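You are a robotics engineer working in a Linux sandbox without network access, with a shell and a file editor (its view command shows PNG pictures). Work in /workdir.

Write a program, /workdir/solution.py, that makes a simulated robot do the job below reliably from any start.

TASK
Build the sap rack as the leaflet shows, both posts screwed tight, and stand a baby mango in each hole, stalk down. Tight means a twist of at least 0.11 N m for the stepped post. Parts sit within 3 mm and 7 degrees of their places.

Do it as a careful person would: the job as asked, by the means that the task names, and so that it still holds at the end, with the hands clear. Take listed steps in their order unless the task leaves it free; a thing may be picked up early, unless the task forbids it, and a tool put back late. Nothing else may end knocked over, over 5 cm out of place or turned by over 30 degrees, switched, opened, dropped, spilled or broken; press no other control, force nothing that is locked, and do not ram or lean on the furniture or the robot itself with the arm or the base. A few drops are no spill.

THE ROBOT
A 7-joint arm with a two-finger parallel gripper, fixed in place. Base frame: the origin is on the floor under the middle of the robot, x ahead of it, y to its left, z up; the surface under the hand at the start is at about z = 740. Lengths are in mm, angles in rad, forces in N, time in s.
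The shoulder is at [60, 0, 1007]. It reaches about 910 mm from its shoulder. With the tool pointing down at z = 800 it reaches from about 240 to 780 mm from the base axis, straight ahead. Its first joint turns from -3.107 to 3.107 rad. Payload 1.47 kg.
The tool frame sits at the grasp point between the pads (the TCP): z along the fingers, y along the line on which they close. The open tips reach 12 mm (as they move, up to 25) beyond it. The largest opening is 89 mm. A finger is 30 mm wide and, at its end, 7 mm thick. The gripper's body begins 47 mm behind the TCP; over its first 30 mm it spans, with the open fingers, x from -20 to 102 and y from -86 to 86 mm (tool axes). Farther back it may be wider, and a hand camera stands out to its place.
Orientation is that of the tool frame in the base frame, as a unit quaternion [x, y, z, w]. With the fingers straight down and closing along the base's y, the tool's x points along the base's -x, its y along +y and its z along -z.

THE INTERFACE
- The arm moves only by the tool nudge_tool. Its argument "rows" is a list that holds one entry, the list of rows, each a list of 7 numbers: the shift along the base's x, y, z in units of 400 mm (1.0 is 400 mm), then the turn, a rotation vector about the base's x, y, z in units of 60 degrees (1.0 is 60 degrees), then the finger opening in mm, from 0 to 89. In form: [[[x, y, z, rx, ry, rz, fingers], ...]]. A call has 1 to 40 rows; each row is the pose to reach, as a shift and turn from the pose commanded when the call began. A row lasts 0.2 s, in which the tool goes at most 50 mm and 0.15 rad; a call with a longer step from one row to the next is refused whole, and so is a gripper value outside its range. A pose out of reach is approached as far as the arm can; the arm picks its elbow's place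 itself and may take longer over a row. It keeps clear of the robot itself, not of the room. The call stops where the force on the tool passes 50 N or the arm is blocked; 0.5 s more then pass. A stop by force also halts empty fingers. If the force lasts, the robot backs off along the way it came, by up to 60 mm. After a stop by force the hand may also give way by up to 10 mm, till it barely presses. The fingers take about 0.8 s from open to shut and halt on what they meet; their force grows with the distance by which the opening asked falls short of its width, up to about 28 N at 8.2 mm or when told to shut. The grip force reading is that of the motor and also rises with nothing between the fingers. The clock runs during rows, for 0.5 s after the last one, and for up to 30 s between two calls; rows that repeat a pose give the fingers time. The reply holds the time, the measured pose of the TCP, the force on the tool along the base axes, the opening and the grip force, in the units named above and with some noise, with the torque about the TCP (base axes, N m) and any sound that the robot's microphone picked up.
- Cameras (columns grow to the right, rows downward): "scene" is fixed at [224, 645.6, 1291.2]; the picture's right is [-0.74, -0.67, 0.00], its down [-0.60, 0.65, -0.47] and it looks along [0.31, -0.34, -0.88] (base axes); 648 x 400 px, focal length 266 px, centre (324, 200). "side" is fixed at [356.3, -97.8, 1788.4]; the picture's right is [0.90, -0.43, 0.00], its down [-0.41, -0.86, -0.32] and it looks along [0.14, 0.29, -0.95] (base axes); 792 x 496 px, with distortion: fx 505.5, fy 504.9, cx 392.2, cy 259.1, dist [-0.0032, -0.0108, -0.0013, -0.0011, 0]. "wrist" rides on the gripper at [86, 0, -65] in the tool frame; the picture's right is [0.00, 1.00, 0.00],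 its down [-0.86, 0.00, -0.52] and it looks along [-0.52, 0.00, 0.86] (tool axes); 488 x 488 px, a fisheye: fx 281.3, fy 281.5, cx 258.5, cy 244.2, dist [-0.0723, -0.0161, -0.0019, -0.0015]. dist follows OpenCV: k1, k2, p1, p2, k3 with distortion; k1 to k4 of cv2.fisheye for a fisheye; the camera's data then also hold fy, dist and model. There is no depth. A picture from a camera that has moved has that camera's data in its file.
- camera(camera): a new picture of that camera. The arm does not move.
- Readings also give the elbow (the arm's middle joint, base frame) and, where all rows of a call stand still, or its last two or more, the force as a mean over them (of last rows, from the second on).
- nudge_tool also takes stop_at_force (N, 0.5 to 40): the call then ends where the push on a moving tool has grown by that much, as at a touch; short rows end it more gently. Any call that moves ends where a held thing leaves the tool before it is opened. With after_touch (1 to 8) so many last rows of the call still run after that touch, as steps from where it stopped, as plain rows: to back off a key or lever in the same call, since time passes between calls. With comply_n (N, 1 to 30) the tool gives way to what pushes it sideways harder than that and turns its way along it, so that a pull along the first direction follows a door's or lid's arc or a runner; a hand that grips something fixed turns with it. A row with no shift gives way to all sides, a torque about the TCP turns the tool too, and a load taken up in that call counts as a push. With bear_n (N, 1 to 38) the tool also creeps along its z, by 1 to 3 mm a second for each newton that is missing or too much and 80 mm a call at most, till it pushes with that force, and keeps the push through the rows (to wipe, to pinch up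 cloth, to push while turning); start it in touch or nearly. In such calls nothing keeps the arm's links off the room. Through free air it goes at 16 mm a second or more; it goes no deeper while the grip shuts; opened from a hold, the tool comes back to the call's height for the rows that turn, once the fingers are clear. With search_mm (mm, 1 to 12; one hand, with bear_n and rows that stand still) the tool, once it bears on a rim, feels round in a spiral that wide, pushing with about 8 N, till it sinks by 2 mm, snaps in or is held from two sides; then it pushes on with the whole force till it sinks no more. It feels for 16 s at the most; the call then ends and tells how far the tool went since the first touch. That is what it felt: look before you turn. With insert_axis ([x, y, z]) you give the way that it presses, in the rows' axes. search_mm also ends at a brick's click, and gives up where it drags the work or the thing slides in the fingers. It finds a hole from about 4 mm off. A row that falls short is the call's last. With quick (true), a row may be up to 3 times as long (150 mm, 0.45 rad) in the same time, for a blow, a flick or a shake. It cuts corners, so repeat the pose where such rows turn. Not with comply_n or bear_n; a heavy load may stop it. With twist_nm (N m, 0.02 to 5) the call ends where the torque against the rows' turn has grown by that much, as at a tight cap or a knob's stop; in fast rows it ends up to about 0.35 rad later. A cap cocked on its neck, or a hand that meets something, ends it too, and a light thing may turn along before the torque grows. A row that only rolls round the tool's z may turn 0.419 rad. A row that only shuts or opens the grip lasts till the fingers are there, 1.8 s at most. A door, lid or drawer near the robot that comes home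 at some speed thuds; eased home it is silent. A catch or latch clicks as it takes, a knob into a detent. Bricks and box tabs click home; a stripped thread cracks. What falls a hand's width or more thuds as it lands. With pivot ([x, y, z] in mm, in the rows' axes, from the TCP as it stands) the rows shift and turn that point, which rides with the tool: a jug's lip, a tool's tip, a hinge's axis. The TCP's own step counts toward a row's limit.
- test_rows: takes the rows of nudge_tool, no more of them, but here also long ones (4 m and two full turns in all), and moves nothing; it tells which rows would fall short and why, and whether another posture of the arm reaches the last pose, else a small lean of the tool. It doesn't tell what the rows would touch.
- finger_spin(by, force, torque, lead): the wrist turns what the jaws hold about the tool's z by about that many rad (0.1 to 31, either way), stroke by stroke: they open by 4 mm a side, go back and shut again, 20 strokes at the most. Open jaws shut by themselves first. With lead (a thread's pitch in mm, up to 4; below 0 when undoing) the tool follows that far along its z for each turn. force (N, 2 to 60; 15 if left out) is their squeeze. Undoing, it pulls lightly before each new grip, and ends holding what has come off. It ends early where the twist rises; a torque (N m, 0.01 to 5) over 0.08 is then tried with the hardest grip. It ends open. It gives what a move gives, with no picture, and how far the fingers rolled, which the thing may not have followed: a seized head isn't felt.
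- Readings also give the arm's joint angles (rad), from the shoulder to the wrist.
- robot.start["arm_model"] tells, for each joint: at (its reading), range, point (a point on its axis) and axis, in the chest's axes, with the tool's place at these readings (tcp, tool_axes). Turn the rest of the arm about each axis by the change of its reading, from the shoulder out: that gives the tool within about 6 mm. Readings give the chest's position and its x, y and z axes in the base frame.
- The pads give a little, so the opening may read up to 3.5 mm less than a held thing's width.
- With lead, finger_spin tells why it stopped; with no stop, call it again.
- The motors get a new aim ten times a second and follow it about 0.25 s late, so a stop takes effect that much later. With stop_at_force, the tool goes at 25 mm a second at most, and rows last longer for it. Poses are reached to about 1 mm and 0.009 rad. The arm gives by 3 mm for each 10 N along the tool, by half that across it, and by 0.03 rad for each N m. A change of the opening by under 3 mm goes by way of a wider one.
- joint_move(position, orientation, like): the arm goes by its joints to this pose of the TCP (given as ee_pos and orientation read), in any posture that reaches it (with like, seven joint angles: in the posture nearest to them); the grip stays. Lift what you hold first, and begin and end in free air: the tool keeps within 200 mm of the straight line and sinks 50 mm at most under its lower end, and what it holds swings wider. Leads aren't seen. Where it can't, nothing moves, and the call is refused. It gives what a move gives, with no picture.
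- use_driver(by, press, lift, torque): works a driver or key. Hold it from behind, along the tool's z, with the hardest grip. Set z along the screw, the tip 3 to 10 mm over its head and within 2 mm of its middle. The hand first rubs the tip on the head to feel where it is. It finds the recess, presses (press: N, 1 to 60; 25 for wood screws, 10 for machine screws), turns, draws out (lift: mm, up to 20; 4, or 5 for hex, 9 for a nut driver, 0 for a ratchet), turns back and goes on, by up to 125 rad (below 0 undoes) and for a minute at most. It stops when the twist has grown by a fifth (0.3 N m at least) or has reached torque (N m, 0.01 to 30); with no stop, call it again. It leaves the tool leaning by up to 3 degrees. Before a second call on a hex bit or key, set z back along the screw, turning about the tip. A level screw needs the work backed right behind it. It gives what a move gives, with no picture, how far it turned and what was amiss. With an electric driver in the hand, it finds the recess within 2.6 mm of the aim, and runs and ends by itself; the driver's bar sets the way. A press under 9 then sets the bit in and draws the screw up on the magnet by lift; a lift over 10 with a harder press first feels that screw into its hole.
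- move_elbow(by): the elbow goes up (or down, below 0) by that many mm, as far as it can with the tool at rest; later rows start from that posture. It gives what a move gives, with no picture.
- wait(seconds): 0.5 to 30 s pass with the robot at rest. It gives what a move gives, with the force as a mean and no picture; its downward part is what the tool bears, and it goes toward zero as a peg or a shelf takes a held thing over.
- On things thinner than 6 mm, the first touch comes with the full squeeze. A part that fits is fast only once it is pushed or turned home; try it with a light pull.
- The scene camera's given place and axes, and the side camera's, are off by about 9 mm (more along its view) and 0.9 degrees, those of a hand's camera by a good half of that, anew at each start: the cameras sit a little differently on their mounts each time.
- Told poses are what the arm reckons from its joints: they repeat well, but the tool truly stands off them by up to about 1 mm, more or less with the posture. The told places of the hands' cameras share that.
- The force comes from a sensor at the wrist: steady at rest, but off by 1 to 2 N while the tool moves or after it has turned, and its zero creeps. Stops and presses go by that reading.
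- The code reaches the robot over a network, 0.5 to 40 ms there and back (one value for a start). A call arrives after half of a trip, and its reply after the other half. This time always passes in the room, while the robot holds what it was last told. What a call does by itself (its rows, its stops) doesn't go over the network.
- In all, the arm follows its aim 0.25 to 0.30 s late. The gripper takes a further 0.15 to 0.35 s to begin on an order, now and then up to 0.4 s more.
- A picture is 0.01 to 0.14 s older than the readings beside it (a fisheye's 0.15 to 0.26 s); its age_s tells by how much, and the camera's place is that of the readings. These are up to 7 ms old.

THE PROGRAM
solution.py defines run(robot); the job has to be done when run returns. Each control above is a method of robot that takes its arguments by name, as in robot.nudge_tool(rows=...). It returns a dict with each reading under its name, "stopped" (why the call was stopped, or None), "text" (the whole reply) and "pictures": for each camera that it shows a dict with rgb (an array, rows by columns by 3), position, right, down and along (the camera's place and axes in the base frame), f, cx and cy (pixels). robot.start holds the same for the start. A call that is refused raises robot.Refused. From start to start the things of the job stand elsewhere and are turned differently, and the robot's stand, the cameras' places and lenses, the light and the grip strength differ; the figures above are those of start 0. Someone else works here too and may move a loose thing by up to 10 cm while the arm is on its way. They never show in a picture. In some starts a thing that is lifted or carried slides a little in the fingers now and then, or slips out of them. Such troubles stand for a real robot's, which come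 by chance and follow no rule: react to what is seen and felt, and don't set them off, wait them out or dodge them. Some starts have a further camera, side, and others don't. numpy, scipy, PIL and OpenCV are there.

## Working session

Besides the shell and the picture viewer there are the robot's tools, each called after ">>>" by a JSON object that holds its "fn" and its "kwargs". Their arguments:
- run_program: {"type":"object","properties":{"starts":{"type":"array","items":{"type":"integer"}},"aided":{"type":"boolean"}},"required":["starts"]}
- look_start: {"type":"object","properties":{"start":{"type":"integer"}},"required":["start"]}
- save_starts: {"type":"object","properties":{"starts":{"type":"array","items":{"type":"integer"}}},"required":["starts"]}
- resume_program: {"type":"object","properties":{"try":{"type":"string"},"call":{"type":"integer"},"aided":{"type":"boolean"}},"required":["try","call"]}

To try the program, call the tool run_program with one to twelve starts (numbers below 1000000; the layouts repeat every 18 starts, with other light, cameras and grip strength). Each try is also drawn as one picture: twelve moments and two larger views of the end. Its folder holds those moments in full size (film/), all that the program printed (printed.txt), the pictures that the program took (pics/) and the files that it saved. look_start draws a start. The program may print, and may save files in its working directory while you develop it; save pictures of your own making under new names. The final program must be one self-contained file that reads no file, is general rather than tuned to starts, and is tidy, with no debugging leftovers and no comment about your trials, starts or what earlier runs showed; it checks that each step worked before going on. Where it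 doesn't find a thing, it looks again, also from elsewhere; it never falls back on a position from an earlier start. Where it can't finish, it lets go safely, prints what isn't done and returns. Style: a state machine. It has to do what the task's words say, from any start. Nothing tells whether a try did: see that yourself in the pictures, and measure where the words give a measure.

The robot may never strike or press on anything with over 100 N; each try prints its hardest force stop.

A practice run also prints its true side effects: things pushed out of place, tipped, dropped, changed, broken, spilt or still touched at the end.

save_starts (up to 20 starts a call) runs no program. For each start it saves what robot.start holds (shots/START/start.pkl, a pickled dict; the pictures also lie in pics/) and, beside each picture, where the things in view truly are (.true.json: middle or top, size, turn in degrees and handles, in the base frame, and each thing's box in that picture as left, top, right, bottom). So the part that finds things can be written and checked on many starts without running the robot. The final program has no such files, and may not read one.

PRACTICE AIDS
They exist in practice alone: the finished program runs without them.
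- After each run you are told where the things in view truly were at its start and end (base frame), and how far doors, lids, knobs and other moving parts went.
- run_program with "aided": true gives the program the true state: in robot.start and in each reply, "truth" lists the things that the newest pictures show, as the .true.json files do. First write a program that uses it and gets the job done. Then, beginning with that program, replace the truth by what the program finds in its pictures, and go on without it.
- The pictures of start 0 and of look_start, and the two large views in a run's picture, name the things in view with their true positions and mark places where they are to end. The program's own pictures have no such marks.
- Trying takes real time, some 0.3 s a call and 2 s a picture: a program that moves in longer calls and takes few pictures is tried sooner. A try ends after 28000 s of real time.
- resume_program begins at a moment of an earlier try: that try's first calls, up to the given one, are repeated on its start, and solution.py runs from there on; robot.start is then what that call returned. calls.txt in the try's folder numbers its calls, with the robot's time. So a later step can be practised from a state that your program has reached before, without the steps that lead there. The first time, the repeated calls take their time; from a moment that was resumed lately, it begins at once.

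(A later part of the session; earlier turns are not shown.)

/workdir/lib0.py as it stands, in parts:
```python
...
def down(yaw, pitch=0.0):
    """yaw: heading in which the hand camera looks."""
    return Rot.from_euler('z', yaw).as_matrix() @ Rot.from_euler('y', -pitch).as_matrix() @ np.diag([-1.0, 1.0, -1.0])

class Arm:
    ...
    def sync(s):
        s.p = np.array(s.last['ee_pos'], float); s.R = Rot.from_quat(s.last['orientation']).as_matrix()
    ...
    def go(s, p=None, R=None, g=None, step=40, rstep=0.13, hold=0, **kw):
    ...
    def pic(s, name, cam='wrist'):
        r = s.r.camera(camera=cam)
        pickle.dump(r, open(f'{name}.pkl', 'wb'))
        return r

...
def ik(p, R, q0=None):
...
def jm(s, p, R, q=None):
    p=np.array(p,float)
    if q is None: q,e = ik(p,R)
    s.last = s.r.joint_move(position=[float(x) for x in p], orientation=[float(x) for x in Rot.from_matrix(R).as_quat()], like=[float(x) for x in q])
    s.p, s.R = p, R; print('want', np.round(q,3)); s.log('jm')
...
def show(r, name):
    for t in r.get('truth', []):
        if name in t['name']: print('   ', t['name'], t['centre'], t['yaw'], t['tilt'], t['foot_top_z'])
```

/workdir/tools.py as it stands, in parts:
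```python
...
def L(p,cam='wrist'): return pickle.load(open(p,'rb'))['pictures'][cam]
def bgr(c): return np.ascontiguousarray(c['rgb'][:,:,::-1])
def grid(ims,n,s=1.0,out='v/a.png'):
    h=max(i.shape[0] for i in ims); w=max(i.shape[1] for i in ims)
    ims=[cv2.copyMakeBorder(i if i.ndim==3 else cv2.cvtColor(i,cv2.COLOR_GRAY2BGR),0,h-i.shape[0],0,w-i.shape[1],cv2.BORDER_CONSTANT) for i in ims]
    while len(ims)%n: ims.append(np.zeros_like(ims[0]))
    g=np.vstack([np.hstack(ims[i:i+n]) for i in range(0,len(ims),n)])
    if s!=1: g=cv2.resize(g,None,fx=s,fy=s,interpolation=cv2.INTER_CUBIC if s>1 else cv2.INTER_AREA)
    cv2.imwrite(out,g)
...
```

```bash
cd /workdir; d=$(ls -d runs/* | tail -1); echo $d; cut -c1-700 $d/printed.txt
```

```text
runs/004_start5
want [ 0.806  0.302 -0.     1.763  0.     1.076  0.806]
jm t 4.6 p [442.5, 398.4, 930.1] q [1.0, 0.001, 0.0, 0.0] F [-0.2, -0.2, -0.5] T [0.15, 0.02, -0.13] gap 88.8 0.1 J [0.792, 0.305, 0.014, 1.759, -0.005, 1.079, 0.808]  
go t 6.0 p [441.8, 398.0, 879.8] q [1.0, 0.001, -0.001, 0.0] F [0.0, 0.0, -0.2] T [0.1, 0.04, -0.13] gap 60.1 0.0 J [0.789, 0.36, 0.019, 1.831, -0.007, 0.951, 0.81]  
go t 7.4 p [441.8, 398.5, 818.0] q [1.0, 0.001, 0.0, 0.0] F [0.0, -0.2, -0.3] T [0.13, 0.04, -0.13] gap 60.1 0.0 J [0.787, 0.456, 0.021, 1.883, -0.012, 0.805, 0.813]  
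go t 10.0 p [441.8, 398.5, 818.2] q [1.0, 0.001, 0.0, 0.0] F [-0.1, -0.3, -0.3] T [0.11, 0.03, -0.13] gap 20.8 28.1 J [0.787, 0.456, 0.021, 1.883, -0.012, 0.805, 0.813]  
    stepped post [442.0, 398.0, 799.0] 67.0 1 [748.0, 850.0]
    stepped post [733.0, -217.0, 791.0] -16.0 0 [740.0, 842.0]
go t 11.4 p [441.8, 398.3, 880.3] q [1.0, 0.001, 0.0, 0.0] F [0.0, -0.1, -0.5] T [0.13, 0.05, -0.14] gap 20.8 27.3 J [0.784, 0.358, 0.026, 1.831, -0.01, 0.953, 0.812]  
    stepped post [442.0, 398.0, 861.0] 67.0 0 [810.0, 912.0]
    stepped post [733.0, -217.0, 791.0] -16.0 0 [740.0, 842.0]
go t 13.0 p [460.1, 298.3, 880.1] q [1.0, 0.001, 0.0, 0.0] F [-0.1, -0.1, -0.7] T [0.11, 0.03, -0.13] gap 20.8 28.0 J [0.661, 0.199, -0.023, 2.058, 0.005, 0.887, 0.634]  
    stepped post [461.0, 298.0, 861.0] 67.0 0 [810.0, 912.0]
    stepped post [733.0, -217.0, 791.0] -16.0 0 [740.0, 842.0]
go t 14.2 p [460.3, 297.9, 840.2] q [1.0, 0.001, 0.0, 0.0] F [-0.1, -0.2, -0.5] T [0.12, 0.03, -0.14] gap 20.8 28.1 J [0.658, 0.264, -0.019, 2.098, 0.007, 0.78, 0.632]  
    stepped post [460.0, 298.0, 821.0] 67.0 0 [770.0, 872.0]
    stepped post [733.0, -217.0, 791.0] -16.0 0 [740.0, 842.0]
go t 16.6 p [460.4, 298.1, 825.3] q [1.0, 0.001, 0.0, 0.0] F [-0.2, 0.2, 0.2] T [0.04, -0.04, 0.02] gap 20.8 28.5 J [0.656, 0.291, -0.017, 2.108, 0.009, 0.74, 0.632] STOP stopped in row 9: the force on the tool changed by as much as was asked; the commanded pose now lies on the row's line, as far along as the tool got
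time: 16.6
ee_pos: [460.4, 298.1, 825.3]
orientation: [1.0, 0.001, 0.0, 0.0]
contact_force: [-0.2, 0.2, 0.2]
wrist_torque: [0.04, -0.04, 0.02]
finger_gap: 20.8
gripper_force: 28.5
joint angles: [0.656, 0.291, -0.017, 2.108, 0.009, 0.74, 0.632]
elbow: [167.0, 81.2, 1273.2]
joints allow a turn about the tool's z of: [3.142, -4.363]
chest position: [-0.1, 0.1, 1007.2]
chest axes: [[1.0, 0.0, 0.0], [0.0, 1.0, 0.0], [0.0, 0.0, 1.0]]
stopped in row 9: the force on the tool changed by as much as was asked; the commanded pose now lies on the row's line, as far along as the tool got
    stepped post [461.0, 298.0, 806.0] 67.0 0 [755.0, 857.0]
    stepped post [733.0, -217.0, 791.0] -16.0 0 [740.0, 842.0]
wait {'seconds': 0.5} 
 time: 17.7 | ee_pos: [460.4, 298.1, 825.3] | orientation: [1.0, 0.001, 0.0, 0.0] | contact_force: [-0.3, 0.2, 0.2] | mean force: [-0.26, 0.05, 0.22] | wrist_torque: [0.02, -0.04, 0.01] | finger_gap: 20.8 | gripper_force: 27.6 | joint angles: [0.656, 0.291, -0.017, 2.108, 0.009, 0.742, 0.632] | elbow: [166.9, 81.0, 1272.1] | chest position: [-0.1, 0.1, 1007.2] | chest axes: [[1.0, 0.0, 0.0], [0.0, 1.0, 0.0], [0.0, 0.0, 1.0]]
go t 19.0 p [460.4, 298.1, 825.3] q [1.0, 0.001, 0.0, 0.0] F [-2.8, -1.8, 6.0] T [-0.04, 0.04, 0.01] gap 20.8 27.7 J [0.656, 0.293, -0.017, 2.107, 0.009, 0.742, 0.632]  
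time: 19.0
ee_pos: [460.4, 298.1, 825.3]
orientation: [1.0, 0.001, 0.0, 0.0]
contact_force: [-2.8, -1.8, 6.0]
mean force: [-2.24, -1.47, 4.94]
wrist_torque: [-0.04, 0.04, 0.01]
finger_gap: 20.8
gripper_force: 27.7
joint angles: [0.656, 0.293, -0.017, 2.107, 0.009, 0.742, 0.632]
elbow: [167.0, 82.0, 1272.0]
joints allow a turn about the tool's z of: [3.142, -4.363]
chest position: [-0.2, 0.0, 1007.2]
chest axes: [[1.0, 0.0, 0.0002], [0.0, 1.0, 0.0001], [-0.0002, -0.0001, 1.0]]
    stepped post [461.0, 298.0, 806.0] 67.0 0 [755.0, 857.0]
    stepped post [733.0, -217.0, 791.0] -16.0 0 [740.0, 842.0]
finger_spin {'by': 25.0, 'force': 20, 'torque': 0.2, 'lead': 1.0} 
 time: 81.2 | ee_pos: [460.5, 298.0, 823.3] | orientation: [-0.171, 0.985, 0.004, -0.004] | contact_force: [-0.2, -0.2, 0.3] | mean force: [-0.55, -0.22, 0.42] | wrist_torque: [-0.06, -0.07, 0.12] | finger_gap: 31.6 | gripper_force: 0.1 | joint angles: [1.501, 0.476, -0.918, 2.08, 0.531, 0.834, 3.061] | elbow: [113.0, 160.0, 1253.0] | chest position: [-0.1, 0.1, 1007.2] | chest axes: [[1.0, 0.0, 0.0], [0.0, 1.0, 0.0], [0.0, 0.0, 1.0]] | fingers rolled: 18.5 | strokes: 7
    stepped post [460.0, 298.0, 803.0] 87.0 0 [752.0, 854.0]
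    stepped post [733.0, -217.0, 791.0] -16.0 0 [740.0, 842.0]
    drip tray [460.0, 90.0, 756.0] -90.0 0 [748.0, 764.0]
finger_spin {'by': 25.0, 'force': 20, 'torque': 0.2, 'lead': 1.0} 
 time: 102.1 | ee_pos: [461.0, 297.8, 823.0] | orientation: [1.0, -0.021, -0.003, -0.002] | contact_force: [-0.3, -0.2, 0.3] | mean force: [-0.33, -0.15, 0.24] | wrist_torque: [0.04, -0.04, 0.0] | finger_gap: 31.6 | gripper_force: 0.2 | joint angles: [0.99, 0.321, -0.368, 2.101, 0.178, 0.75, 0.55] | elbow: [152.2, 106.0, 1270.0] | chest position: [-0.1, 0.1, 1007.2] | chest axes: [[1.0, 0.0, 0.0], [0.0, 1.0, 0.0], [0.0, 0.0, 1.0]] | fingers rolled: 0.175 | strokes: 2 | stopped: the twist at the wrist rose to the torque asked for
    stepped post [460.0, 298.0, 803.0] 70.0 0 [752.0, 854.0]
    stepped post [733.0, -217.0, 791.0] -16.0 0 [740.0, 842.0]
    drip tray [460.0, 90.0, 756.0] -90.0 0 [748.0, 764.0]
go t 103.9 p [461.0, 297.8, 823.0] q [1.0, -0.021, -0.003, -0.002] F [-0.2, -0.2, 0.3] T [0.04, -0.03, 0.0] gap 59.5 0.0 J [0.99, 0.321, -0.368, 2.101, 0.178, 0.75, 0.55]  
go t 105.3 p [459.3, 297.8, 900.3] q [1.0, -0.021, -0.003, -0.002] F [0.2, -0.3, 0.2] T [0.06, 0.03, 0.01] gap 59.5 0.0 J [1.004, 0.18, -0.384, 2.033, 0.093, 0.946, 0.613]  
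    stepped post [460.0, 298.0, 803.0] 70.0 0 [752.0, 854.0]
    stepped post [733.0, -217.0, 791.0] -16.0 0 [740.0, 842.0]
```

```bash
cd /workdir; cat >> lib0.py <<'E'
import builtins
_f = open('log.txt', 'a')
def print(*a): builtins.print(*a, file=_f, flush=True)
def brief(r):
    return ' | '.join(l for l in r['text'].split('\n') if not l.startswith(('chest', 'elbow', 'joint', 'gripper_force')))
def call(s, name, **kw):
    s.last = getattr(s.r, name)(**kw); s.sync(); print(name, kw, brief(s.last))
    return s.last
Arm.call = call
def log(s, tag):
    l = s.last
    print(tag, l['time'], l['ee_pos'], l['orientation'], 'F', l.get('mean force', l['contact_force']), 'T', l['wrist_torque'], 'g', l['finger_gap'], (l['stopped'] or '')[:60], {k: v for k, v in l.items() if k not in KEYS} or '')
KEYS = ['stopped','text','time','ee_pos','orientation','contact_force','wrist_torque','finger_gap','gripper_force','joint angles','elbow','chest position','chest axes','pictures','truth','mean force',"joints allow a turn about the tool's z of"]
Arm.log = log
E
cat > exp3.py <<'E'
def run(robot):
    a = Arm(robot); a.g = 60
    R = down(np.pi)
    a.go([460, 298, 930])
    a.jm([733, -217, 900], R)
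    a.go([733, -217, 810], hold=2)
    a.go(g=0, hold=4)
    a.go([733, -217, 880], hold=2)
    a.go([600, -150, 900])
    a.go([462.5, -118, 880], hold=2)
    a.go([462.5, -118, 840], hold=2); show(a.pic('p5'), 'post')
    a.go([462.5, -118, 815], step=2, stop_at_force=3); show(a.pic('p6'), 'post')
    a.go(hold=3, bear_n=6, search_mm=5); a.sync(); show(a.pic('p7'), 'post')
    for k in range(3):
        a.call('finger_spin', by=25.0, force=20, torque=0.2, lead=1.0)
        r = a.pic(f'p8{k}'); show(r, 'post'); show(r, 'tray')
        if 'twist' in a.last['text']: break
    a.go(g=80, hold=2)
    a.go(a.p+[0,0,100], hold=2); show(a.pic('p9'), 'post')
    R = down(np.pi/2)
    a.jm([345, 90, 900], R); a.pic('r0')
    a.go([345, 90, 800], hold=2); a.pic('r1')
    a.go([345, 90, 773], hold=2); a.pic('r2')
    a.go(g=0, hold=4); show(a.pic('r3'), 'rest')
    a.go([345, 90, 890], step=20, hold=3); show(a.pic('r4'), 'rest')
    a.go([460, 90, 890], step=20, hold=3); show(a.pic('r5'), 'rest')
    a.go([460, 90, 870], step=20, hold=3); show(a.pic('r6'), 'rest')
    a.go([460, 90, 780], step=4, stop_at_force=3); show(a.pic('r7'), 'rest')
    a.call('wait', seconds=0.5)
E
cat lib0.py exp3.py > solution.py
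```

```text
(no output)
```

>>> {"fn": "resume_program", "kwargs": {"try": "runs/004_start5", "call": 25, "aided": true}}

```text
start 5: the program ran to its end; ended at 229 s after 37 calls; force stops 0; side effects: rack low is still touched; picture: runs/005_start5/film.png
truly, at the start (base frame, mm): rest rail middle [345.0, 90.0, 765.0], turned -90.0 degrees; guide rail middle [590.0, 90.0, 765.0], turned -90.0 degrees; baby mango middle [666.0, 469.0, 765.0], turned -34.0 degrees; baby mango middle [457.0, 477.0, 771.0], turned 5.0 degrees; baby mango middle [348.0, 413.0, 771.0], turned 82.0 degrees; baby mango middle [568.0, -248.0, 771.0], turned 95.0 degrees; baby mango middle [368.0, -253.0, 771.0], turned -102.0 degrees; stepped post middle [442.0, 398.0, 799.0], turned 67.0 degrees; stepped post middle [733.0, -217.0, 791.0], turned -16.0 degrees; drip tray middle [460.0, 90.0, 756.0], turned -90.0 degrees; sap rack board middle [460.0, 90.0, 749.0], turned -90.0 degrees; sap rack leaflet middle [771.0, 40.0, 873.0], turned -85.0 degrees
truly, at the end (base frame, mm): rest rail middle [460.0, 90.0, 783.0], turned -90.0 degrees; guide rail middle [590.0, 90.0, 765.0], turned -90.0 degrees; baby mango middle [666.0, 469.0, 765.0], turned -34.0 degrees; baby mango middle [458.0, 477.0, 771.0], turned 5.0 degrees; baby mango middle [348.0, 413.0, 771.0], turned 82.0 degrees; baby mango middle [568.0, -248.0, 771.0], turned 95.0 degrees; baby mango middle [368.0, -253.0, 771.0], turned -102.0 degrees; stepped post middle [460.0, 298.0, 803.0], turned 70.0 degrees; stepped post middle [460.0, -118.0, 803.0], turned -13.0 degrees; drip tray middle [460.0, 90.0, 756.0], turned -90.0 degrees; sap rack board middle [460.0, 90.0, 749.0], turned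 -90.0 degrees; sap rack leaflet middle [797.0, 29.0, 873.0], turned -84.0 degrees
```

```bash
cd /workdir; d=$(ls -d runs/* | tail -1); echo $d; cut -c1-500 $d/log.txt; tail -3 $d/calls.txt
```

```text
runs/005_start5
go 106.1 [460.6, 298.0, 929.3] [1.0, -0.021, -0.003, -0.003] F [-0.1, 0.0, -0.5] T [0.01, -0.01, 0.0] g 59.5  
want [-0.312  1.082  0.     0.573 -0.     1.487 -0.312]
jm 108.5 [732.8, -217.0, 900.6] [1.0, -0.001, 0.0, -0.002] F [-0.4, -0.3, -0.1] T [0.04, -0.05, 0.0] g 59.5  
go 110.1 [732.6, -216.9, 810.6] [1.0, 0.0, -0.001, -0.002] F [-1.01, -0.56, 1.71] T [0.08, -0.01, 0.01] g 59.5  
go 112.3 [733.4, -217.3, 809.6] [1.0, 0.001, -0.001, -0.002] F [-0.29, -0.24, 0.48] T [0.06, -0.01, 0.0] g 20.8  
go 113.6 [733.0, -217.3, 880.4] [1.0, 0.001, -0.001, -0.002] F [-0.4, -0.11, 0.33] T [0.04, -0.02, 0.0] g 20.8  
go 115.2 [600.0, -149.5, 900.8] [1.0, 0.001, 0.001, 0.002] F [-0.1, -0.3, 0.2] T [0.05, -0.01, 0.0] g 20.8  
go 116.9 [462.4, -118.3, 879.5] [1.0, 0.0, 0.001, 0.001] F [-0.52, -0.19, -0.11] T [0.08, -0.01, 0.0] g 20.8  
go 118.1 [461.8, -118.0, 839.9] [1.0, 0.001, 0.001, 0.001] F [0.48, -0.31, -0.62] T [-0.01, 0.01, 0.01] g 20.8  
    stepped post [460.0, 298.0, 803.0] 70.0 0 [752.0, 854.0]
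    stepped post [462.0, -118.0, 821.0] -16.0 0 [770.0, 872.0]
go 119.8 [462.7, -118.3, 832.4] [1.0, 0.001, 0.001, 0.002] F [0.1, 0.0, 0.5] T [0.0, 0.0, 0.0] g 20.8 stopped in row 6: the force on the tool changed by as much a {'stopped in row 6': "the force on the tool changed by as much as was asked; the commanded pose now lies on the row's line, as far along as the tool got"}
    stepped post [460.0, 298.0, 803.0] 70.0 0 [752.0, 854.0]
    stepped post [463.0, -118.0, 814.0] -16.0 0 [763.0, 865.0]
go 123.5 [460.1, -118.0, 824.6] [1.0, 0.0, -0.001, 0.002] F [-1.05, -0.24, 4.43] T [0.02, -0.01, -0.02] g 20.8 stopped in row 4: it sank and bears again, or is held from t {'the tool went since the first touch': [-2.7, 0.4, -7.7], 'stopped in row 4': 'it sank and bears again, or is held from two sides; the commanded pose is now the measured one'}
    stepped post [460.0, 298.0, 803.0] 70.0 0 [752.0, 854.0]
    stepped post [460.0, -118.0, 806.0] -16.0 0 [755.0, 857.0]
finger_spin {'by': 25.0, 'force': 20, 'torque': 0.2, 'lead': 1.0} time: 185.4 | ee_pos: [459.7, -118.4, 822.3] | orientation: [-0.078, 0.997, 0.005, -0.001] | contact_force: [-0.1, 0.2, 0.2] | mean force: [-0.06, 0.31, 0.33] | wrist_torque: [-0.13, -0.07, 0.12] | finger_gap: 31.6 | fingers rolled: 18.675 | strokes: 7
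    stepped post [460.0, 298.0, 803.0] 70.0 0 [752.0, 854.0]
    stepped post [460.0, -118.0, 803.0] -6.0 0 [752.0, 854.0]
    drip tray [460.0, 90.0, 756.0] -90.0 0 [748.0, 764.0]
finger_spin {'by': 25.0, 'force': 20, 'torque': 0.2, 'lead': 1.0} time: 205.3 | ee_pos: [460.6, -118.2, 822.4] | orientation: [1.0, -0.013, -0.003, -0.002] | contact_force: [0.0, 0.3, 0.2] | mean force: [-0.11, 0.33, 0.18] | wrist_torque: [-0.02, -0.02, 0.0] | finger_gap: 31.6 | fingers rolled: 0.017 | strokes: 2 | stopped: the twist at the wrist rose to the torque asked for
    stepped post [460.0, 298.0, 803.0] 70.0 0 [752.0, 854.0]
    stepped post [460.0, -118.0, 803.0] -13.0 0 [752.0, 854.0]
    drip tray [460.0, 90.0, 756.0] -90.0 0 [748.0, 764.0]
go 207.3 [460.6, -118.2, 822.4] [1.0, -0.013, -0.003, -0.002] F [-0.06, 0.23, 0.13] T [-0.01, -0.03, 0.0] g 79.6  
go 208.9 [460.4, -118.2, 922.3] [1.0, -0.013, -0.003, -0.002] F [-0.5, 0.28, 0.55] T [-0.03, 0.02, -0.01] g 79.6  
    stepped post [460.0, 298.0, 803.0] 70.0 0 [752.0, 854.0]
    stepped post [460.0, -118.0, 803.0] -13.0 0 [752.0, 854.0]
want [ 0.306 -0.515 -0.     2.722 -0.     0.935  1.877]
jm 212.1 [344.7, 90.0, 899.4] [0.707, -0.707, 0.0, -0.002] F [0.0, 0.4, 0.0] T [-0.08, -0.03, 0.03] g 79.6  
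go 213.7 [344.3, 89.7, 800.1] [0.707, -0.707, 0.0, -0.001] F [0.42, 0.37, -0.44] T [-0.07, -0.04, 0.03] g 79.6  
go 214.9 [345.2, 90.0, 773.1] [-0.706, 0.708, 0.0, 0.001] F [0.29, 0.39, -0.27] T [-0.1, -0.04, 0.03] g 79.6  
go 217.1 [345.2, 90.0, 773.2] [-0.706, 0.708, 0.0, 0.001] F [-0.18, 0.27, 0.57] T [0.13, 0.1, 0.1] g 56.0  
    rest rail [345.0, 90.0, 765.0] -90.0 0 [756.0, 774.0]
go 219.5 [344.9, 90.1, 889.6] [0.707, -0.707, 0.0, -0.001] F [-0.3, 0.19, -0.79] T [-0.05, -0.06, 0.02] g 56.0  
    rest rail [345.0, 90.0, 882.0] -90.0 0 [873.0, 891.0]
go 221.9 [460.0, 89.8, 889.6] [-0.706, 0.708, 0.0, 0.001] F [0.12, 0.25, -0.84] T [-0.07, -0.04, 0.03] g 56.0  
    rest rail [460.0, 90.0, 881.0] -90.0 0 [872.0, 891.0]
go 223.3 [459.9, 90.1, 870.2] [0.707, -0.707, 0.0, -0.001] F [0.26, 0.39, -1.11] T [-0.07, 0.0, 0.02] g 56.0  
    rest rail [460.0, 90.0, 862.0] -90.0 0 [853.0, 871.0]
go 228.4 [460.2, 90.6, 791.2] [0.707, -0.707, 0.0, -0.001] F [-0.4, -0.2, -0.2] T [0.18, -0.03, 0.06] g 56.0 stopped in row 22: the force on the tool changed by as much  {'stopped in row 22': "the force on the tool changed by as much as was asked; the commanded pose now lies on the row's line, as far along as the tool got"}
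    rest rail [460.0, 90.0, 783.0] -90.0 0 [774.0, 792.0]
wait {'seconds': 0.5} time: 229.4 | ee_pos: [460.4, 90.5, 791.2] | orientation: [-0.706, 0.708, 0.0, 0.001] | contact_force: [-0.5, -0.2, 1.2] | mean force: [-0.44, -0.13, 0.21] | wrist_torque: [0.54, 0.04, 0.14] | finger_gap: 56.0
60 228.4 s nudge_tool
61 228.4 s camera
62 229.4 s wait
```

```bash
cd /workdir; sed -i "s/if k not in KEYS} or/if k not in KEYS and not k.startswith('stopped')} or/" lib0.py; cat > exp4.py <<'E'
def frame(z, x):
    z = np.array(z, float); x = np.array(x, float); return np.column_stack([x, np.cross(z, x), z])
def run(robot):
    a = Arm(robot); a.g = 0
    a.go(g=80, hold=3)
    a.go(a.p+[0,0,110], hold=2); show(a.pic('r9'), 'rest')
    R = down(np.pi/2)
    a.go([590, 90, 900], R, g=89, hold=2); a.pic('g0')
    a.go([590, 90, 800], hold=2); a.pic('g1')
    a.go([590, 90, 773], hold=2); a.pic('g2')
    a.go(g=0, hold=4); show(a.pic('g3'), 'guide')
    a.go([590, 90, 890], step=20, hold=3); show(a.pic('g4'), 'guide')
    a.go([460, 90, 890], step=20, hold=3); show(a.pic('g5'), 'guide')
    a.go([460, 90, 875], step=20, hold=3); show(a.pic('g6'), 'guide')
    a.go([460, 90, 820], step=4, stop_at_force=3); show(a.pic('g7'), 'guide')
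    a.call('wait', seconds=0.5)
    a.go(g=89, hold=3)
    a.go(a.p+[0,0,80], hold=2); show(a.pic('g9'), 'guide')
    # mango at 568,-248: stalk toward yaw 95?
    c = np.array([568,-248,772.]); yaw = np.radians(95)
    s = np.array([np.cos(yaw), np.sin(yaw), 0]); up = np.array([0,0,1.])
    a.jm([540,-248,900], down(np.pi)); show(a.pic('m0'), 'mango')
    al = np.radians(45)
    R = frame(np.sin(al)*s-np.cos(al)*up, np.cos(al)*s+np.sin(al)*up)
    g = c - 28*s
    a.jm(g-110*R[:,2]+[0,0,40], R); a.pic('m1')
    a.go(g-50*R[:,2], hold=2); a.pic('m2')
    a.go(g, hold=2); a.pic('m3')
    a.go(g=0, hold=4); show(a.pic('m4'), 'mango')
    a.go(g+[0,0,200], step=25, hold=3); show(a.pic('m5'), 'mango')
    h = np.array([1.,0,0])
    for h in ([-1.,0,0],):
        h = np.array(h)
        R2 = frame(-np.sin(al)*up-np.cos(al)*h, -np.cos(al)*up+np.sin(al)*h)
    print(ik(np.array([460,90-74,960.]), R2))
    a.jm([460,90-74,980], R2); show(a.pic('m6'), 'mango')
E
cat lib0.py exp4.py > solution.py
```

```text
(no output)
```

>>> {"fn": "resume_program", "kwargs": {"try": "runs/005_start5", "call": 62, "aided": true}}

```text
start 5: the program crashed; ended at 256 s after 26 calls; force stops 0; side effects: none; picture: runs/006_start5/film.png
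truly, at the start (base frame, mm): rest rail middle [345.0, 90.0, 765.0], turned -90.0 degrees; guide rail middle [590.0, 90.0, 765.0], turned -90.0 degrees; baby mango middle [666.0, 469.0, 765.0], turned -34.0 degrees; baby mango middle [457.0, 477.0, 771.0], turned 5.0 degrees; baby mango middle [348.0, 413.0, 771.0], turned 82.0 degrees; baby mango middle [568.0, -248.0, 771.0], turned 95.0 degrees; baby mango middle [368.0, -253.0, 771.0], turned -102.0 degrees; stepped post middle [442.0, 398.0, 799.0], turned 67.0 degrees; stepped post middle [733.0, -217.0, 791.0], turned -16.0 degrees; drip tray middle [460.0, 90.0, 756.0], turned -90.0 degrees; sap rack board middle [460.0, 90.0, 749.0], turned -90.0 degrees; sap rack leaflet middle [771.0, 40.0, 873.0], turned -85.0 degrees
truly, at the end (base frame, mm): rest rail middle [460.0, 90.0, 783.0], turned -90.0 degrees; guide rail middle [459.0, 90.0, 841.0], turned -90.0 degrees; baby mango middle [666.0, 469.0, 765.0], turned -34.0 degrees; baby mango middle [458.0, 477.0, 771.0], turned 5.0 degrees; baby mango middle [348.0, 413.0, 771.0], turned 82.0 degrees; baby mango middle [568.0, -248.0, 771.0], turned 95.0 degrees; baby mango middle [368.0, -253.0, 771.0], turned -102.0 degrees; stepped post middle [460.0, 298.0, 803.0], turned 70.0 degrees; stepped post middle [460.0, -118.0, 803.0], turned -13.0 degrees; drip tray middle [460.0, 90.0, 756.0], turned -90.0 degrees; sap rack leaflet middle [797.0, 29.0, 873.0], turned -84.0 degrees; sap rack board middle [460.0, 90.0, 749.0], turned -90.0 degrees
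Traceback (most recent call last):
  File "solution.py", line 114, in run
    a.jm(g-110*R[:,2]+[0,0,40], R); a.pic('m1')
    ~~~~^^^^^^^^^^^^^^^^^^^^^^^^^^
  File "solution.py", line 65, in jm
    s.last = s.r.joint_move(position=[float(x) for x in p], orientation=[float(x) for x in Rot.from_matrix(R).as_quat()], like=[float(x) for x in q])
             ~~~~~~~~~~~~~~^^^^^^^^^^^^^^^^^^^^^^^^^^^^^^^^^^^^^^^^^^^^^^^^^^^^^^^^^^^^^^^^^^^^^^^^^^^^^^^^^^^^^^^^^^^^^^^^^^^^^^^^^^^^^^^^^^^^^^^^^^
Refused: it found no way there; nothing moved
```

```bash
cd /workdir; d=$(ls -d runs/* | tail -1); echo $d; cut -c1-300 $d/log.txt | grep -v -e '\[666' -e '\[458' -e '\[348' -e '\[368'; tail -3 $d/calls.txt; python3 -c "
from tools import *
d='$d/'
grid([bgr(L(d+n+'.pkl')) for n in ['r9','g0','g5','g9','m0','m2','m5','m6']],4,1.0)"
```

```text
runs/006_start5
go 231.4 [460.4, 90.6, 791.6] [0.707, -0.707, -0.001, -0.001] F [-0.19, -0.16, 0.09] T [0.0, -0.02, 0.01] g 80.3  
go 232.9 [460.0, 89.6, 901.9] [-0.707, 0.708, 0.001, 0.001] F [-0.57, -0.07, 0.47] T [-0.01, -0.03, 0.02] g 80.3  
    rest rail [460.0, 90.0, 783.0] -90.0 0 [774.0, 792.0]
go 234.7 [589.6, 89.4, 900.0] [0.707, -0.707, -0.001, -0.001] F [0.4, -0.24, 0.09] T [0.01, -0.01, 0.02] g 88.8  
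go 236.3 [589.3, 88.9, 799.3] [-0.707, 0.708, 0.001, 0.001] F [0.16, -0.05, -0.33] T [0.0, -0.03, 0.01] g 88.8  
go 237.6 [589.4, 89.7, 772.4] [0.707, -0.707, -0.001, -0.001] F [0.14, -0.06, -0.04] T [0.01, -0.02, 0.01] g 88.8  
go 239.8 [589.4, 89.7, 772.8] [-0.707, 0.708, 0.001, 0.001] F [-0.28, -0.15, 0.56] T [-0.24, -0.09, -0.05] g 78.0  
    guide rail [589.0, 90.0, 765.0] -90.0 0 [756.0, 774.0]
go 242.1 [589.3, 88.9, 890.0] [0.707, -0.707, -0.001, -0.001] F [-0.27, -0.34, -0.9] T [0.03, -0.02, 0.01] g 78.0  
    guide rail [589.0, 89.0, 882.0] -90.0 0 [873.0, 891.0]
go 244.8 [459.6, 88.9, 889.7] [-0.707, 0.708, 0.001, 0.001] F [-0.38, -0.13, -1.06] T [0.0, -0.02, 0.02] g 78.0  
    guide rail [460.0, 89.0, 882.0] -90.0 0 [873.0, 891.0]
go 246.2 [459.0, 89.0, 874.7] [0.707, -0.707, -0.001, -0.001] F [-0.09, -0.16, -1.1] T [-0.01, 0.0, 0.02] g 78.0  
    guide rail [459.0, 89.0, 867.0] -90.0 0 [858.0, 876.0]
go 248.5 [460.2, 89.5, 848.7] [0.707, -0.707, -0.001, -0.001] F [0.1, 0.0, -0.4] T [0.17, 0.02, 0.01] g 78.0 stopped in row 9: the force on the tool changed by as much a 
    guide rail [460.0, 90.0, 841.0] -90.0 0 [832.0, 850.0]
wait {'seconds': 0.5} time: 249.6 | ee_pos: [459.3, 89.7, 848.9] | orientation: [0.707, -0.707, -0.001, -0.001] | contact_force: [0.6, 0.3, 0.1] | mean force: [0.29, 0.0, -0.21] | wrist_torque: [0.42, 0.0, 0.21] | finger_gap: 78.0
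go 251.3 [459.3, 89.7, 848.9] [0.707, -0.707, -0.001, -0.001] F [0.27, -0.03, -0.1] T [0.01, 0.03, 0.0] g 88.8  
go 252.7 [459.4, 89.5, 928.9] [0.707, -0.707, -0.001, -0.001] F [-0.39, -0.28, 0.38] T [0.01, 0.04, -0.01] g 88.8  
    guide rail [459.0, 90.0, 841.0] -90.0 0 [832.0, 850.0]
want [-0.477  0.298  0.     1.86  -0.     0.985 -0.477]
jm 256.1 [539.7, -248.1, 900.1] [1.0, -0.001, 0.001, -0.001] F [0.1, 0.1, -0.2] T [0.03, 0.01, -0.05] g 88.8  
    baby mango [568.0, -248.0, 771.0] 95.0 6 [741.0, 801.0]
85 252.7 s camera
86 256.1 s joint_move
87 256.1 s cameraTraceback (most recent call last):
  File "<string>", line 4, in <module>
    grid([bgr(L(d+n+'.pkl')) for n in ['r9','g0','g5','g9','m0','m2','m5','m6']],4,1.0)
              ~^^^^^^^^^^^^
  File "/workdir/tools.py", line 2, in L
    def L(p,cam='wrist'): return pickle.load(open(p,'rb'))['pictures'][cam]
                                             ~~~~^^^^^^^^
FileNotFoundError: [Errno 2] No such file or directory: 'runs/006_start5/m2.pkl'
```

View /workdir/v/a.png

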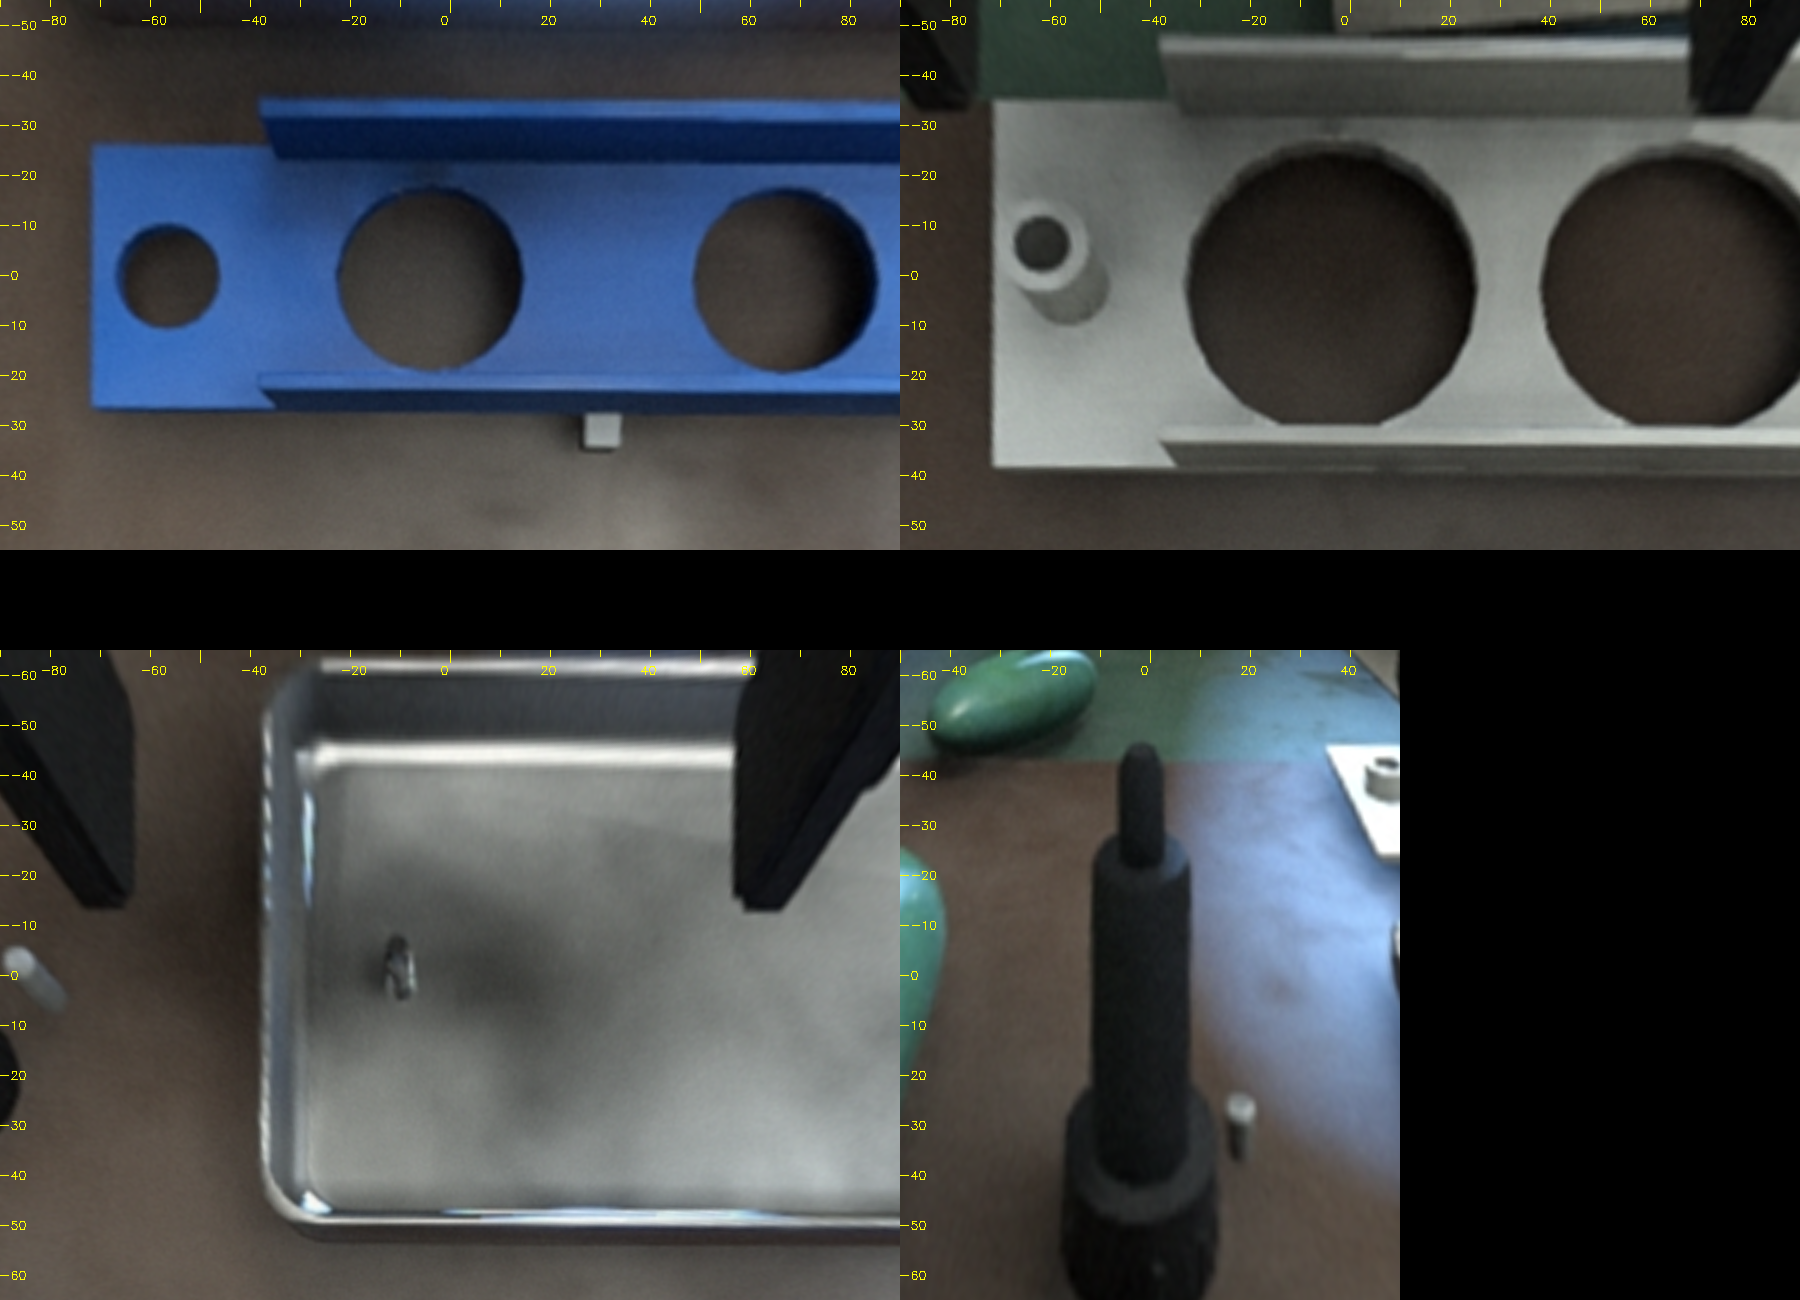

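```bash
cd /workdir; cat > kin.py <<'E'
import numpy as np
from scipy.spatial.transform import Rotation as Rot
PTS = np.array([[60,0,0],[60,0,0],[60,0,293],[112.5,0,293],[35,0,635.5],[35,0,635.5],[-41,0,732.5]], float) + [0,0,1007]
TCP0 = np.array([-41,0,882.3+1007]); T0 = np.diag([-1.,-1,1])
LO = np.array([-3.05,-2.02,-3.05,-0.05,-3.05,-1.65,-3.05]); HI = np.array([3.05,2.05,3.05,3.15,3.05,3.1,3.05])
def fk(q):
    n=len(q); R=np.tile(np.eye(3),(n,1,1)); P=np.zeros((n,7,3)); A=np.zeros((n,7,3)); p=np.tile(PTS[0],(n,1))
    for j in range(7):
        if j: p=p+R@(PTS[j]-PTS[j-1])
        c,s=np.cos(q[:,j]),np.sin(q[:,j]); Q=np.zeros((n,3,3))
        if j%2==0: Q[:,0,0]=Q[:,1,1]=c; Q[:,1,0]=s; Q[:,0,1]=-s; Q[:,2,2]=1
        else: Q[:,0,0]=Q[:,2,2]=c; Q[:,0,2]=s; Q[:,2,0]=-s; Q[:,1,1]=1
        P[:,j]=p; A[:,j]=R[:,:,2-j%2]; R=R@Q
    return p+R@(TCP0-PTS[6]),R@T0,P,A
def ik(p,R,q,it=60):
    q=q.copy()
    for i in range(it):
        x,T,P,A=fk(q)
        e=np.hstack([(p-x)/300,Rot.from_matrix(R@T.transpose(0,2,1)).as_rotvec()])
        J=np.concatenate([np.cross(A,x[:,None]-P)/300,A],2).transpose(0,2,1)
        Jp=J.transpose(0,2,1)@np.linalg.inv(J@J.transpose(0,2,1)+(2e-3 if i<it-15 else 1e-4)*np.eye(6))
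        n=np.zeros_like(q); n[:,2]=-q[:,2]*0.2*(i<it-15)
        dq=(Jp@(e[...,None]-J@n[...,None]))[...,0]+n
        q=np.clip(q+dq*np.minimum(1,0.4/(np.abs(dq).max(1,keepdims=True)+1e-9)),LO,HI)
    return q,np.linalg.norm(e,axis=1)*300
def solve(p,R):
    n=len(p); az=np.arctan2(p[:,1],p[:,0]-60); best=np.zeros((n,7)); bc=np.full(n,1e9)
    for q7 in (-2,0,2):
        q=np.tile([0,0.3,0,1.7,0,1.1,q7],(n,1)); q[:,0]=az
        q,e=ik(p,R,q); c=e+0.05*np.abs(q[:,[2,4,6]]).sum(1)
        m=c<bc; best[m]=q[m]; bc[m]=c[m]
    return best,bc
def frame(z,x):
    z=np.array(z,float);x=np.array(x,float);return np.column_stack([x,np.cross(z,x),z])
E
cat > truth.py <<'E'
import json,glob
def things(i):
    T={}
    for f in glob.glob(f'/workdir/shots/{i}/pics/*.true.json'):
        for t in json.load(open(f))['things']: T[(t['name'],tuple(t['centre']))]=t
    return list(T.values())
E
cat > /tmp/r.py <<'E'
import sys; sys.path.insert(0,'/workdir')
from kin import *; from truth import *
up=np.array([0,0,1.]); als=[-45,-30,-15,0,15,25,35,45,55]
for i in range(18):
    out=[]
    for t in things(i):
        if 'mango' not in t['name']: continue
        c=np.array(t['centre']); y=np.radians(t['yaw']); s=np.array([np.cos(y),np.sin(y),0])
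        Rs=np.array([frame(np.sin(a)*s-np.cos(a)*up,np.cos(a)*s+np.sin(a)*up) for a in np.radians(als)])
        q,e=solve(np.tile(c-25*s,(len(als),1)),Rs)
        rel=(t['yaw']-np.degrees(np.arctan2(c[1],c[0]-60))+180)%360-180
        out.append('%3d/%4d '%(np.hypot(c[0]-60,c[1]),rel)+''.join('#' if x<1.5 else '.' for x in e))
    print('%2d'%i,'  '.join(out))
E
python3 /tmp/r.py
```

```text
 0 671/-101 #######..  581/ -22 .########  454/  55 #########  773/ 131 ##.......  626/ -54 .########
 1 609/ -98 #########  513/ -20 #########  387/  58 #########  765/ 136 ##.......  633/ -48 .########
 2 656/ -97 ########.  559/ -18 #########  433/  61 #########  804/ 133 #........  664/ -51 ..#######
 3 532/ -95 #########  434/ -19 #########  309/  60 #########  798/ 124 .........  632/ -41 .########
 4 546/-100 #########  457/ -24 #########  330/  52 #########  711/ 139 ###......  589/ -43 #########
 5 766/ -71 .........  620/ -45 .########  503/  26 #########  565/ 121 ########.  398/ -62 #########
 6 834/ -78 .........  648/ -24 ..#######  521/  52 #########  868/  35 ........#  627/ -61 #########
 7 671/-101 #######..  581/ -22 .########  454/  55 #########  773/ 131 ##.......  626/ -54 .########
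 8 646/ -58 .########  457/ -24 #########  330/  52 #########  711/ 139 ###......  589/ -43 #########
 9 719/-117 ###......  661/ -40 ..#######  539/  33 #########  629/ 118 ######...  457/ -67 #########
10 834/-109 .........  625/ -37 .########  502/  37 #########  741/ 152 ###......  487/ -62 #########
11 689/ -70 ..#######  514/ -34 #########  390/  39 #########  711/ -81 ..#######  507/ -49 #########
12 755/-107 .........  675/ -28 ..#######  548/  48 #########  844/-165 .........  596/ -64 #########
13 710/-108 ####.....  633/ -30 ..#######  506/  44 #########  719/ 124 ###......  557/ -61 #########
14 690/-105 #####....  605/ -26 .########  478/  49 #########  745/ 127 ###......  591/ -57 #########
15 587/-110 #########  514/ -34 #########  390/  39 #########  645/ 133 #####....  507/ -49 #########
16 643/-106 #######..  564/ -29 #########  437/  46 #########  704/ 130 ####.....  556/ -54 #########
17 722/ -30 ...######  553/ -31 #########  428/  44 #########  749/   0 ...######  538/ -53 #########
```

```bash
cd /workdir; cat > exp5.py <<'E'
def frame(z, x):
    z = np.array(z, float); x = np.array(x, float); return np.column_stack([x, np.cross(z, x), z])
def one(r, near):
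    t = min((t for t in r['truth'] if 'mango' in t['name']), key=lambda t: np.linalg.norm(np.array(t['centre'])-near))
    print('    ', t['centre'], t['yaw'], t['tilt'], t['foot_top_z'])
def run(robot):
    a = Arm(robot); a.g = 89
    up = np.array([0,0,1.]); al = np.radians(45)
    for i,(c, yaw, hole, off) in enumerate([([368,-253,771.], -102, 90-148, 28), ([458,477,771.], 5, 90-74, 33)]):
        c = np.array(c); yaw = np.radians(yaw)
        s = np.array([np.cos(yaw), np.sin(yaw), 0.1]); s /= np.linalg.norm(s); n = up - s*s[2]; n /= np.linalg.norm(n)
        a.go(a.p*[1,1,0]+[0,0,1020])
        R = frame(np.sin(al)*s-np.cos(al)*n, np.cos(al)*s+np.sin(al)*n)
        g = c - off*s
        a.jm(g+[0,0,230], R); a.pic(f'm{i}1')
        a.go(g+[0,0,60], hold=2, g=80); a.pic(f'm{i}2')
        a.go(g+[0,0,3], hold=2); a.pic(f'm{i}3')
        a.go(g=0, hold=4); one(a.pic(f'm{i}4'), a.p)
        a.go(g+[0,0,230], step=25, hold=3); one(a.pic(f'm{i}5'), a.p)
        h = np.array([-1.,0,0])
        R2 = frame(-np.sin(al)*up-np.cos(al)*h, -np.cos(al)*up+np.sin(al)*h)
        a.jm([460,hole,1000], R2); one(a.pic(f'm{i}6'), a.p)
        a.go([460,hole,950], hold=2); one(a.pic(f'm{i}7'), a.p); a.pic(f's{i}7', 'scene')
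        a.go([460,hole,840], step=4, stop_at_force=3); one(a.pic(f'm{i}8'), a.p); a.pic(f's{i}8', 'scene')
        a.call('wait', seconds=0.5)
        a.go(g=a.last['finger_gap']+14, hold=4); one(a.pic(f'm{i}9'), a.p)
        a.go(a.p-60*a.R[:,2], step=15, hold=2); one(a.pic(f'm{i}a'), a.p)
E
cat lib0.py exp5.py > solution.py
```

```text
(no output)
```

>>> {"fn": "resume_program", "kwargs": {"try": "runs/006_start5", "call": 87, "aided": true}}

```text
start 5: the program ran to its end; ended at 319 s after 48 calls; force stops 0; side effects: rack mango1 broken; rack mango4 broken; picture: runs/007_start5/film.png
truly, at the start (base frame, mm): rest rail middle [345.0, 90.0, 765.0], turned -90.0 degrees; guide rail middle [590.0, 90.0, 765.0], turned -90.0 degrees; baby mango middle [666.0, 469.0, 765.0], turned -34.0 degrees; baby mango middle [457.0, 477.0, 771.0], turned 5.0 degrees; baby mango middle [348.0, 413.0, 771.0], turned 82.0 degrees; baby mango middle [568.0, -248.0, 771.0], turned 95.0 degrees; baby mango middle [368.0, -253.0, 771.0], turned -102.0 degrees; stepped post middle [442.0, 398.0, 799.0], turned 67.0 degrees; stepped post middle [733.0, -217.0, 791.0], turned -16.0 degrees; drip tray middle [460.0, 90.0, 756.0], turned -90.0 degrees; sap rack board middle [460.0, 90.0, 749.0], turned -90.0 degrees; sap rack leaflet middle [771.0, 40.0, 873.0], turned -85.0 degrees
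truly, at the end (base frame, mm): rest rail middle [461.0, 90.0, 783.0], turned -90.0 degrees; guide rail middle [460.0, 90.0, 841.0], turned -90.0 degrees; baby mango middle [666.0, 469.0, 765.0], turned -35.0 degrees; baby mango middle [463.0, 13.0, 816.0], turned -167.0 degrees; baby mango middle [347.0, 410.0, 771.0], turned 82.0 degrees; baby mango middle [568.0, -248.0, 771.0], turned 95.0 degrees; baby mango middle [465.0, -61.0, 817.0], turned -146.0 degrees; stepped post middle [460.0, 298.0, 803.0], turned 70.0 degrees; stepped post middle [460.0, -118.0, 803.0], turned -13.0 degrees; drip tray middle [460.0, 90.0, 756.0], turned -90.0 degrees; sap rack board middle [460.0, 90.0, 749.0], turned -90.0 degrees; sap rack leaflet middle [797.0, 29.0, 873.0], turned -84.0 degrees
```

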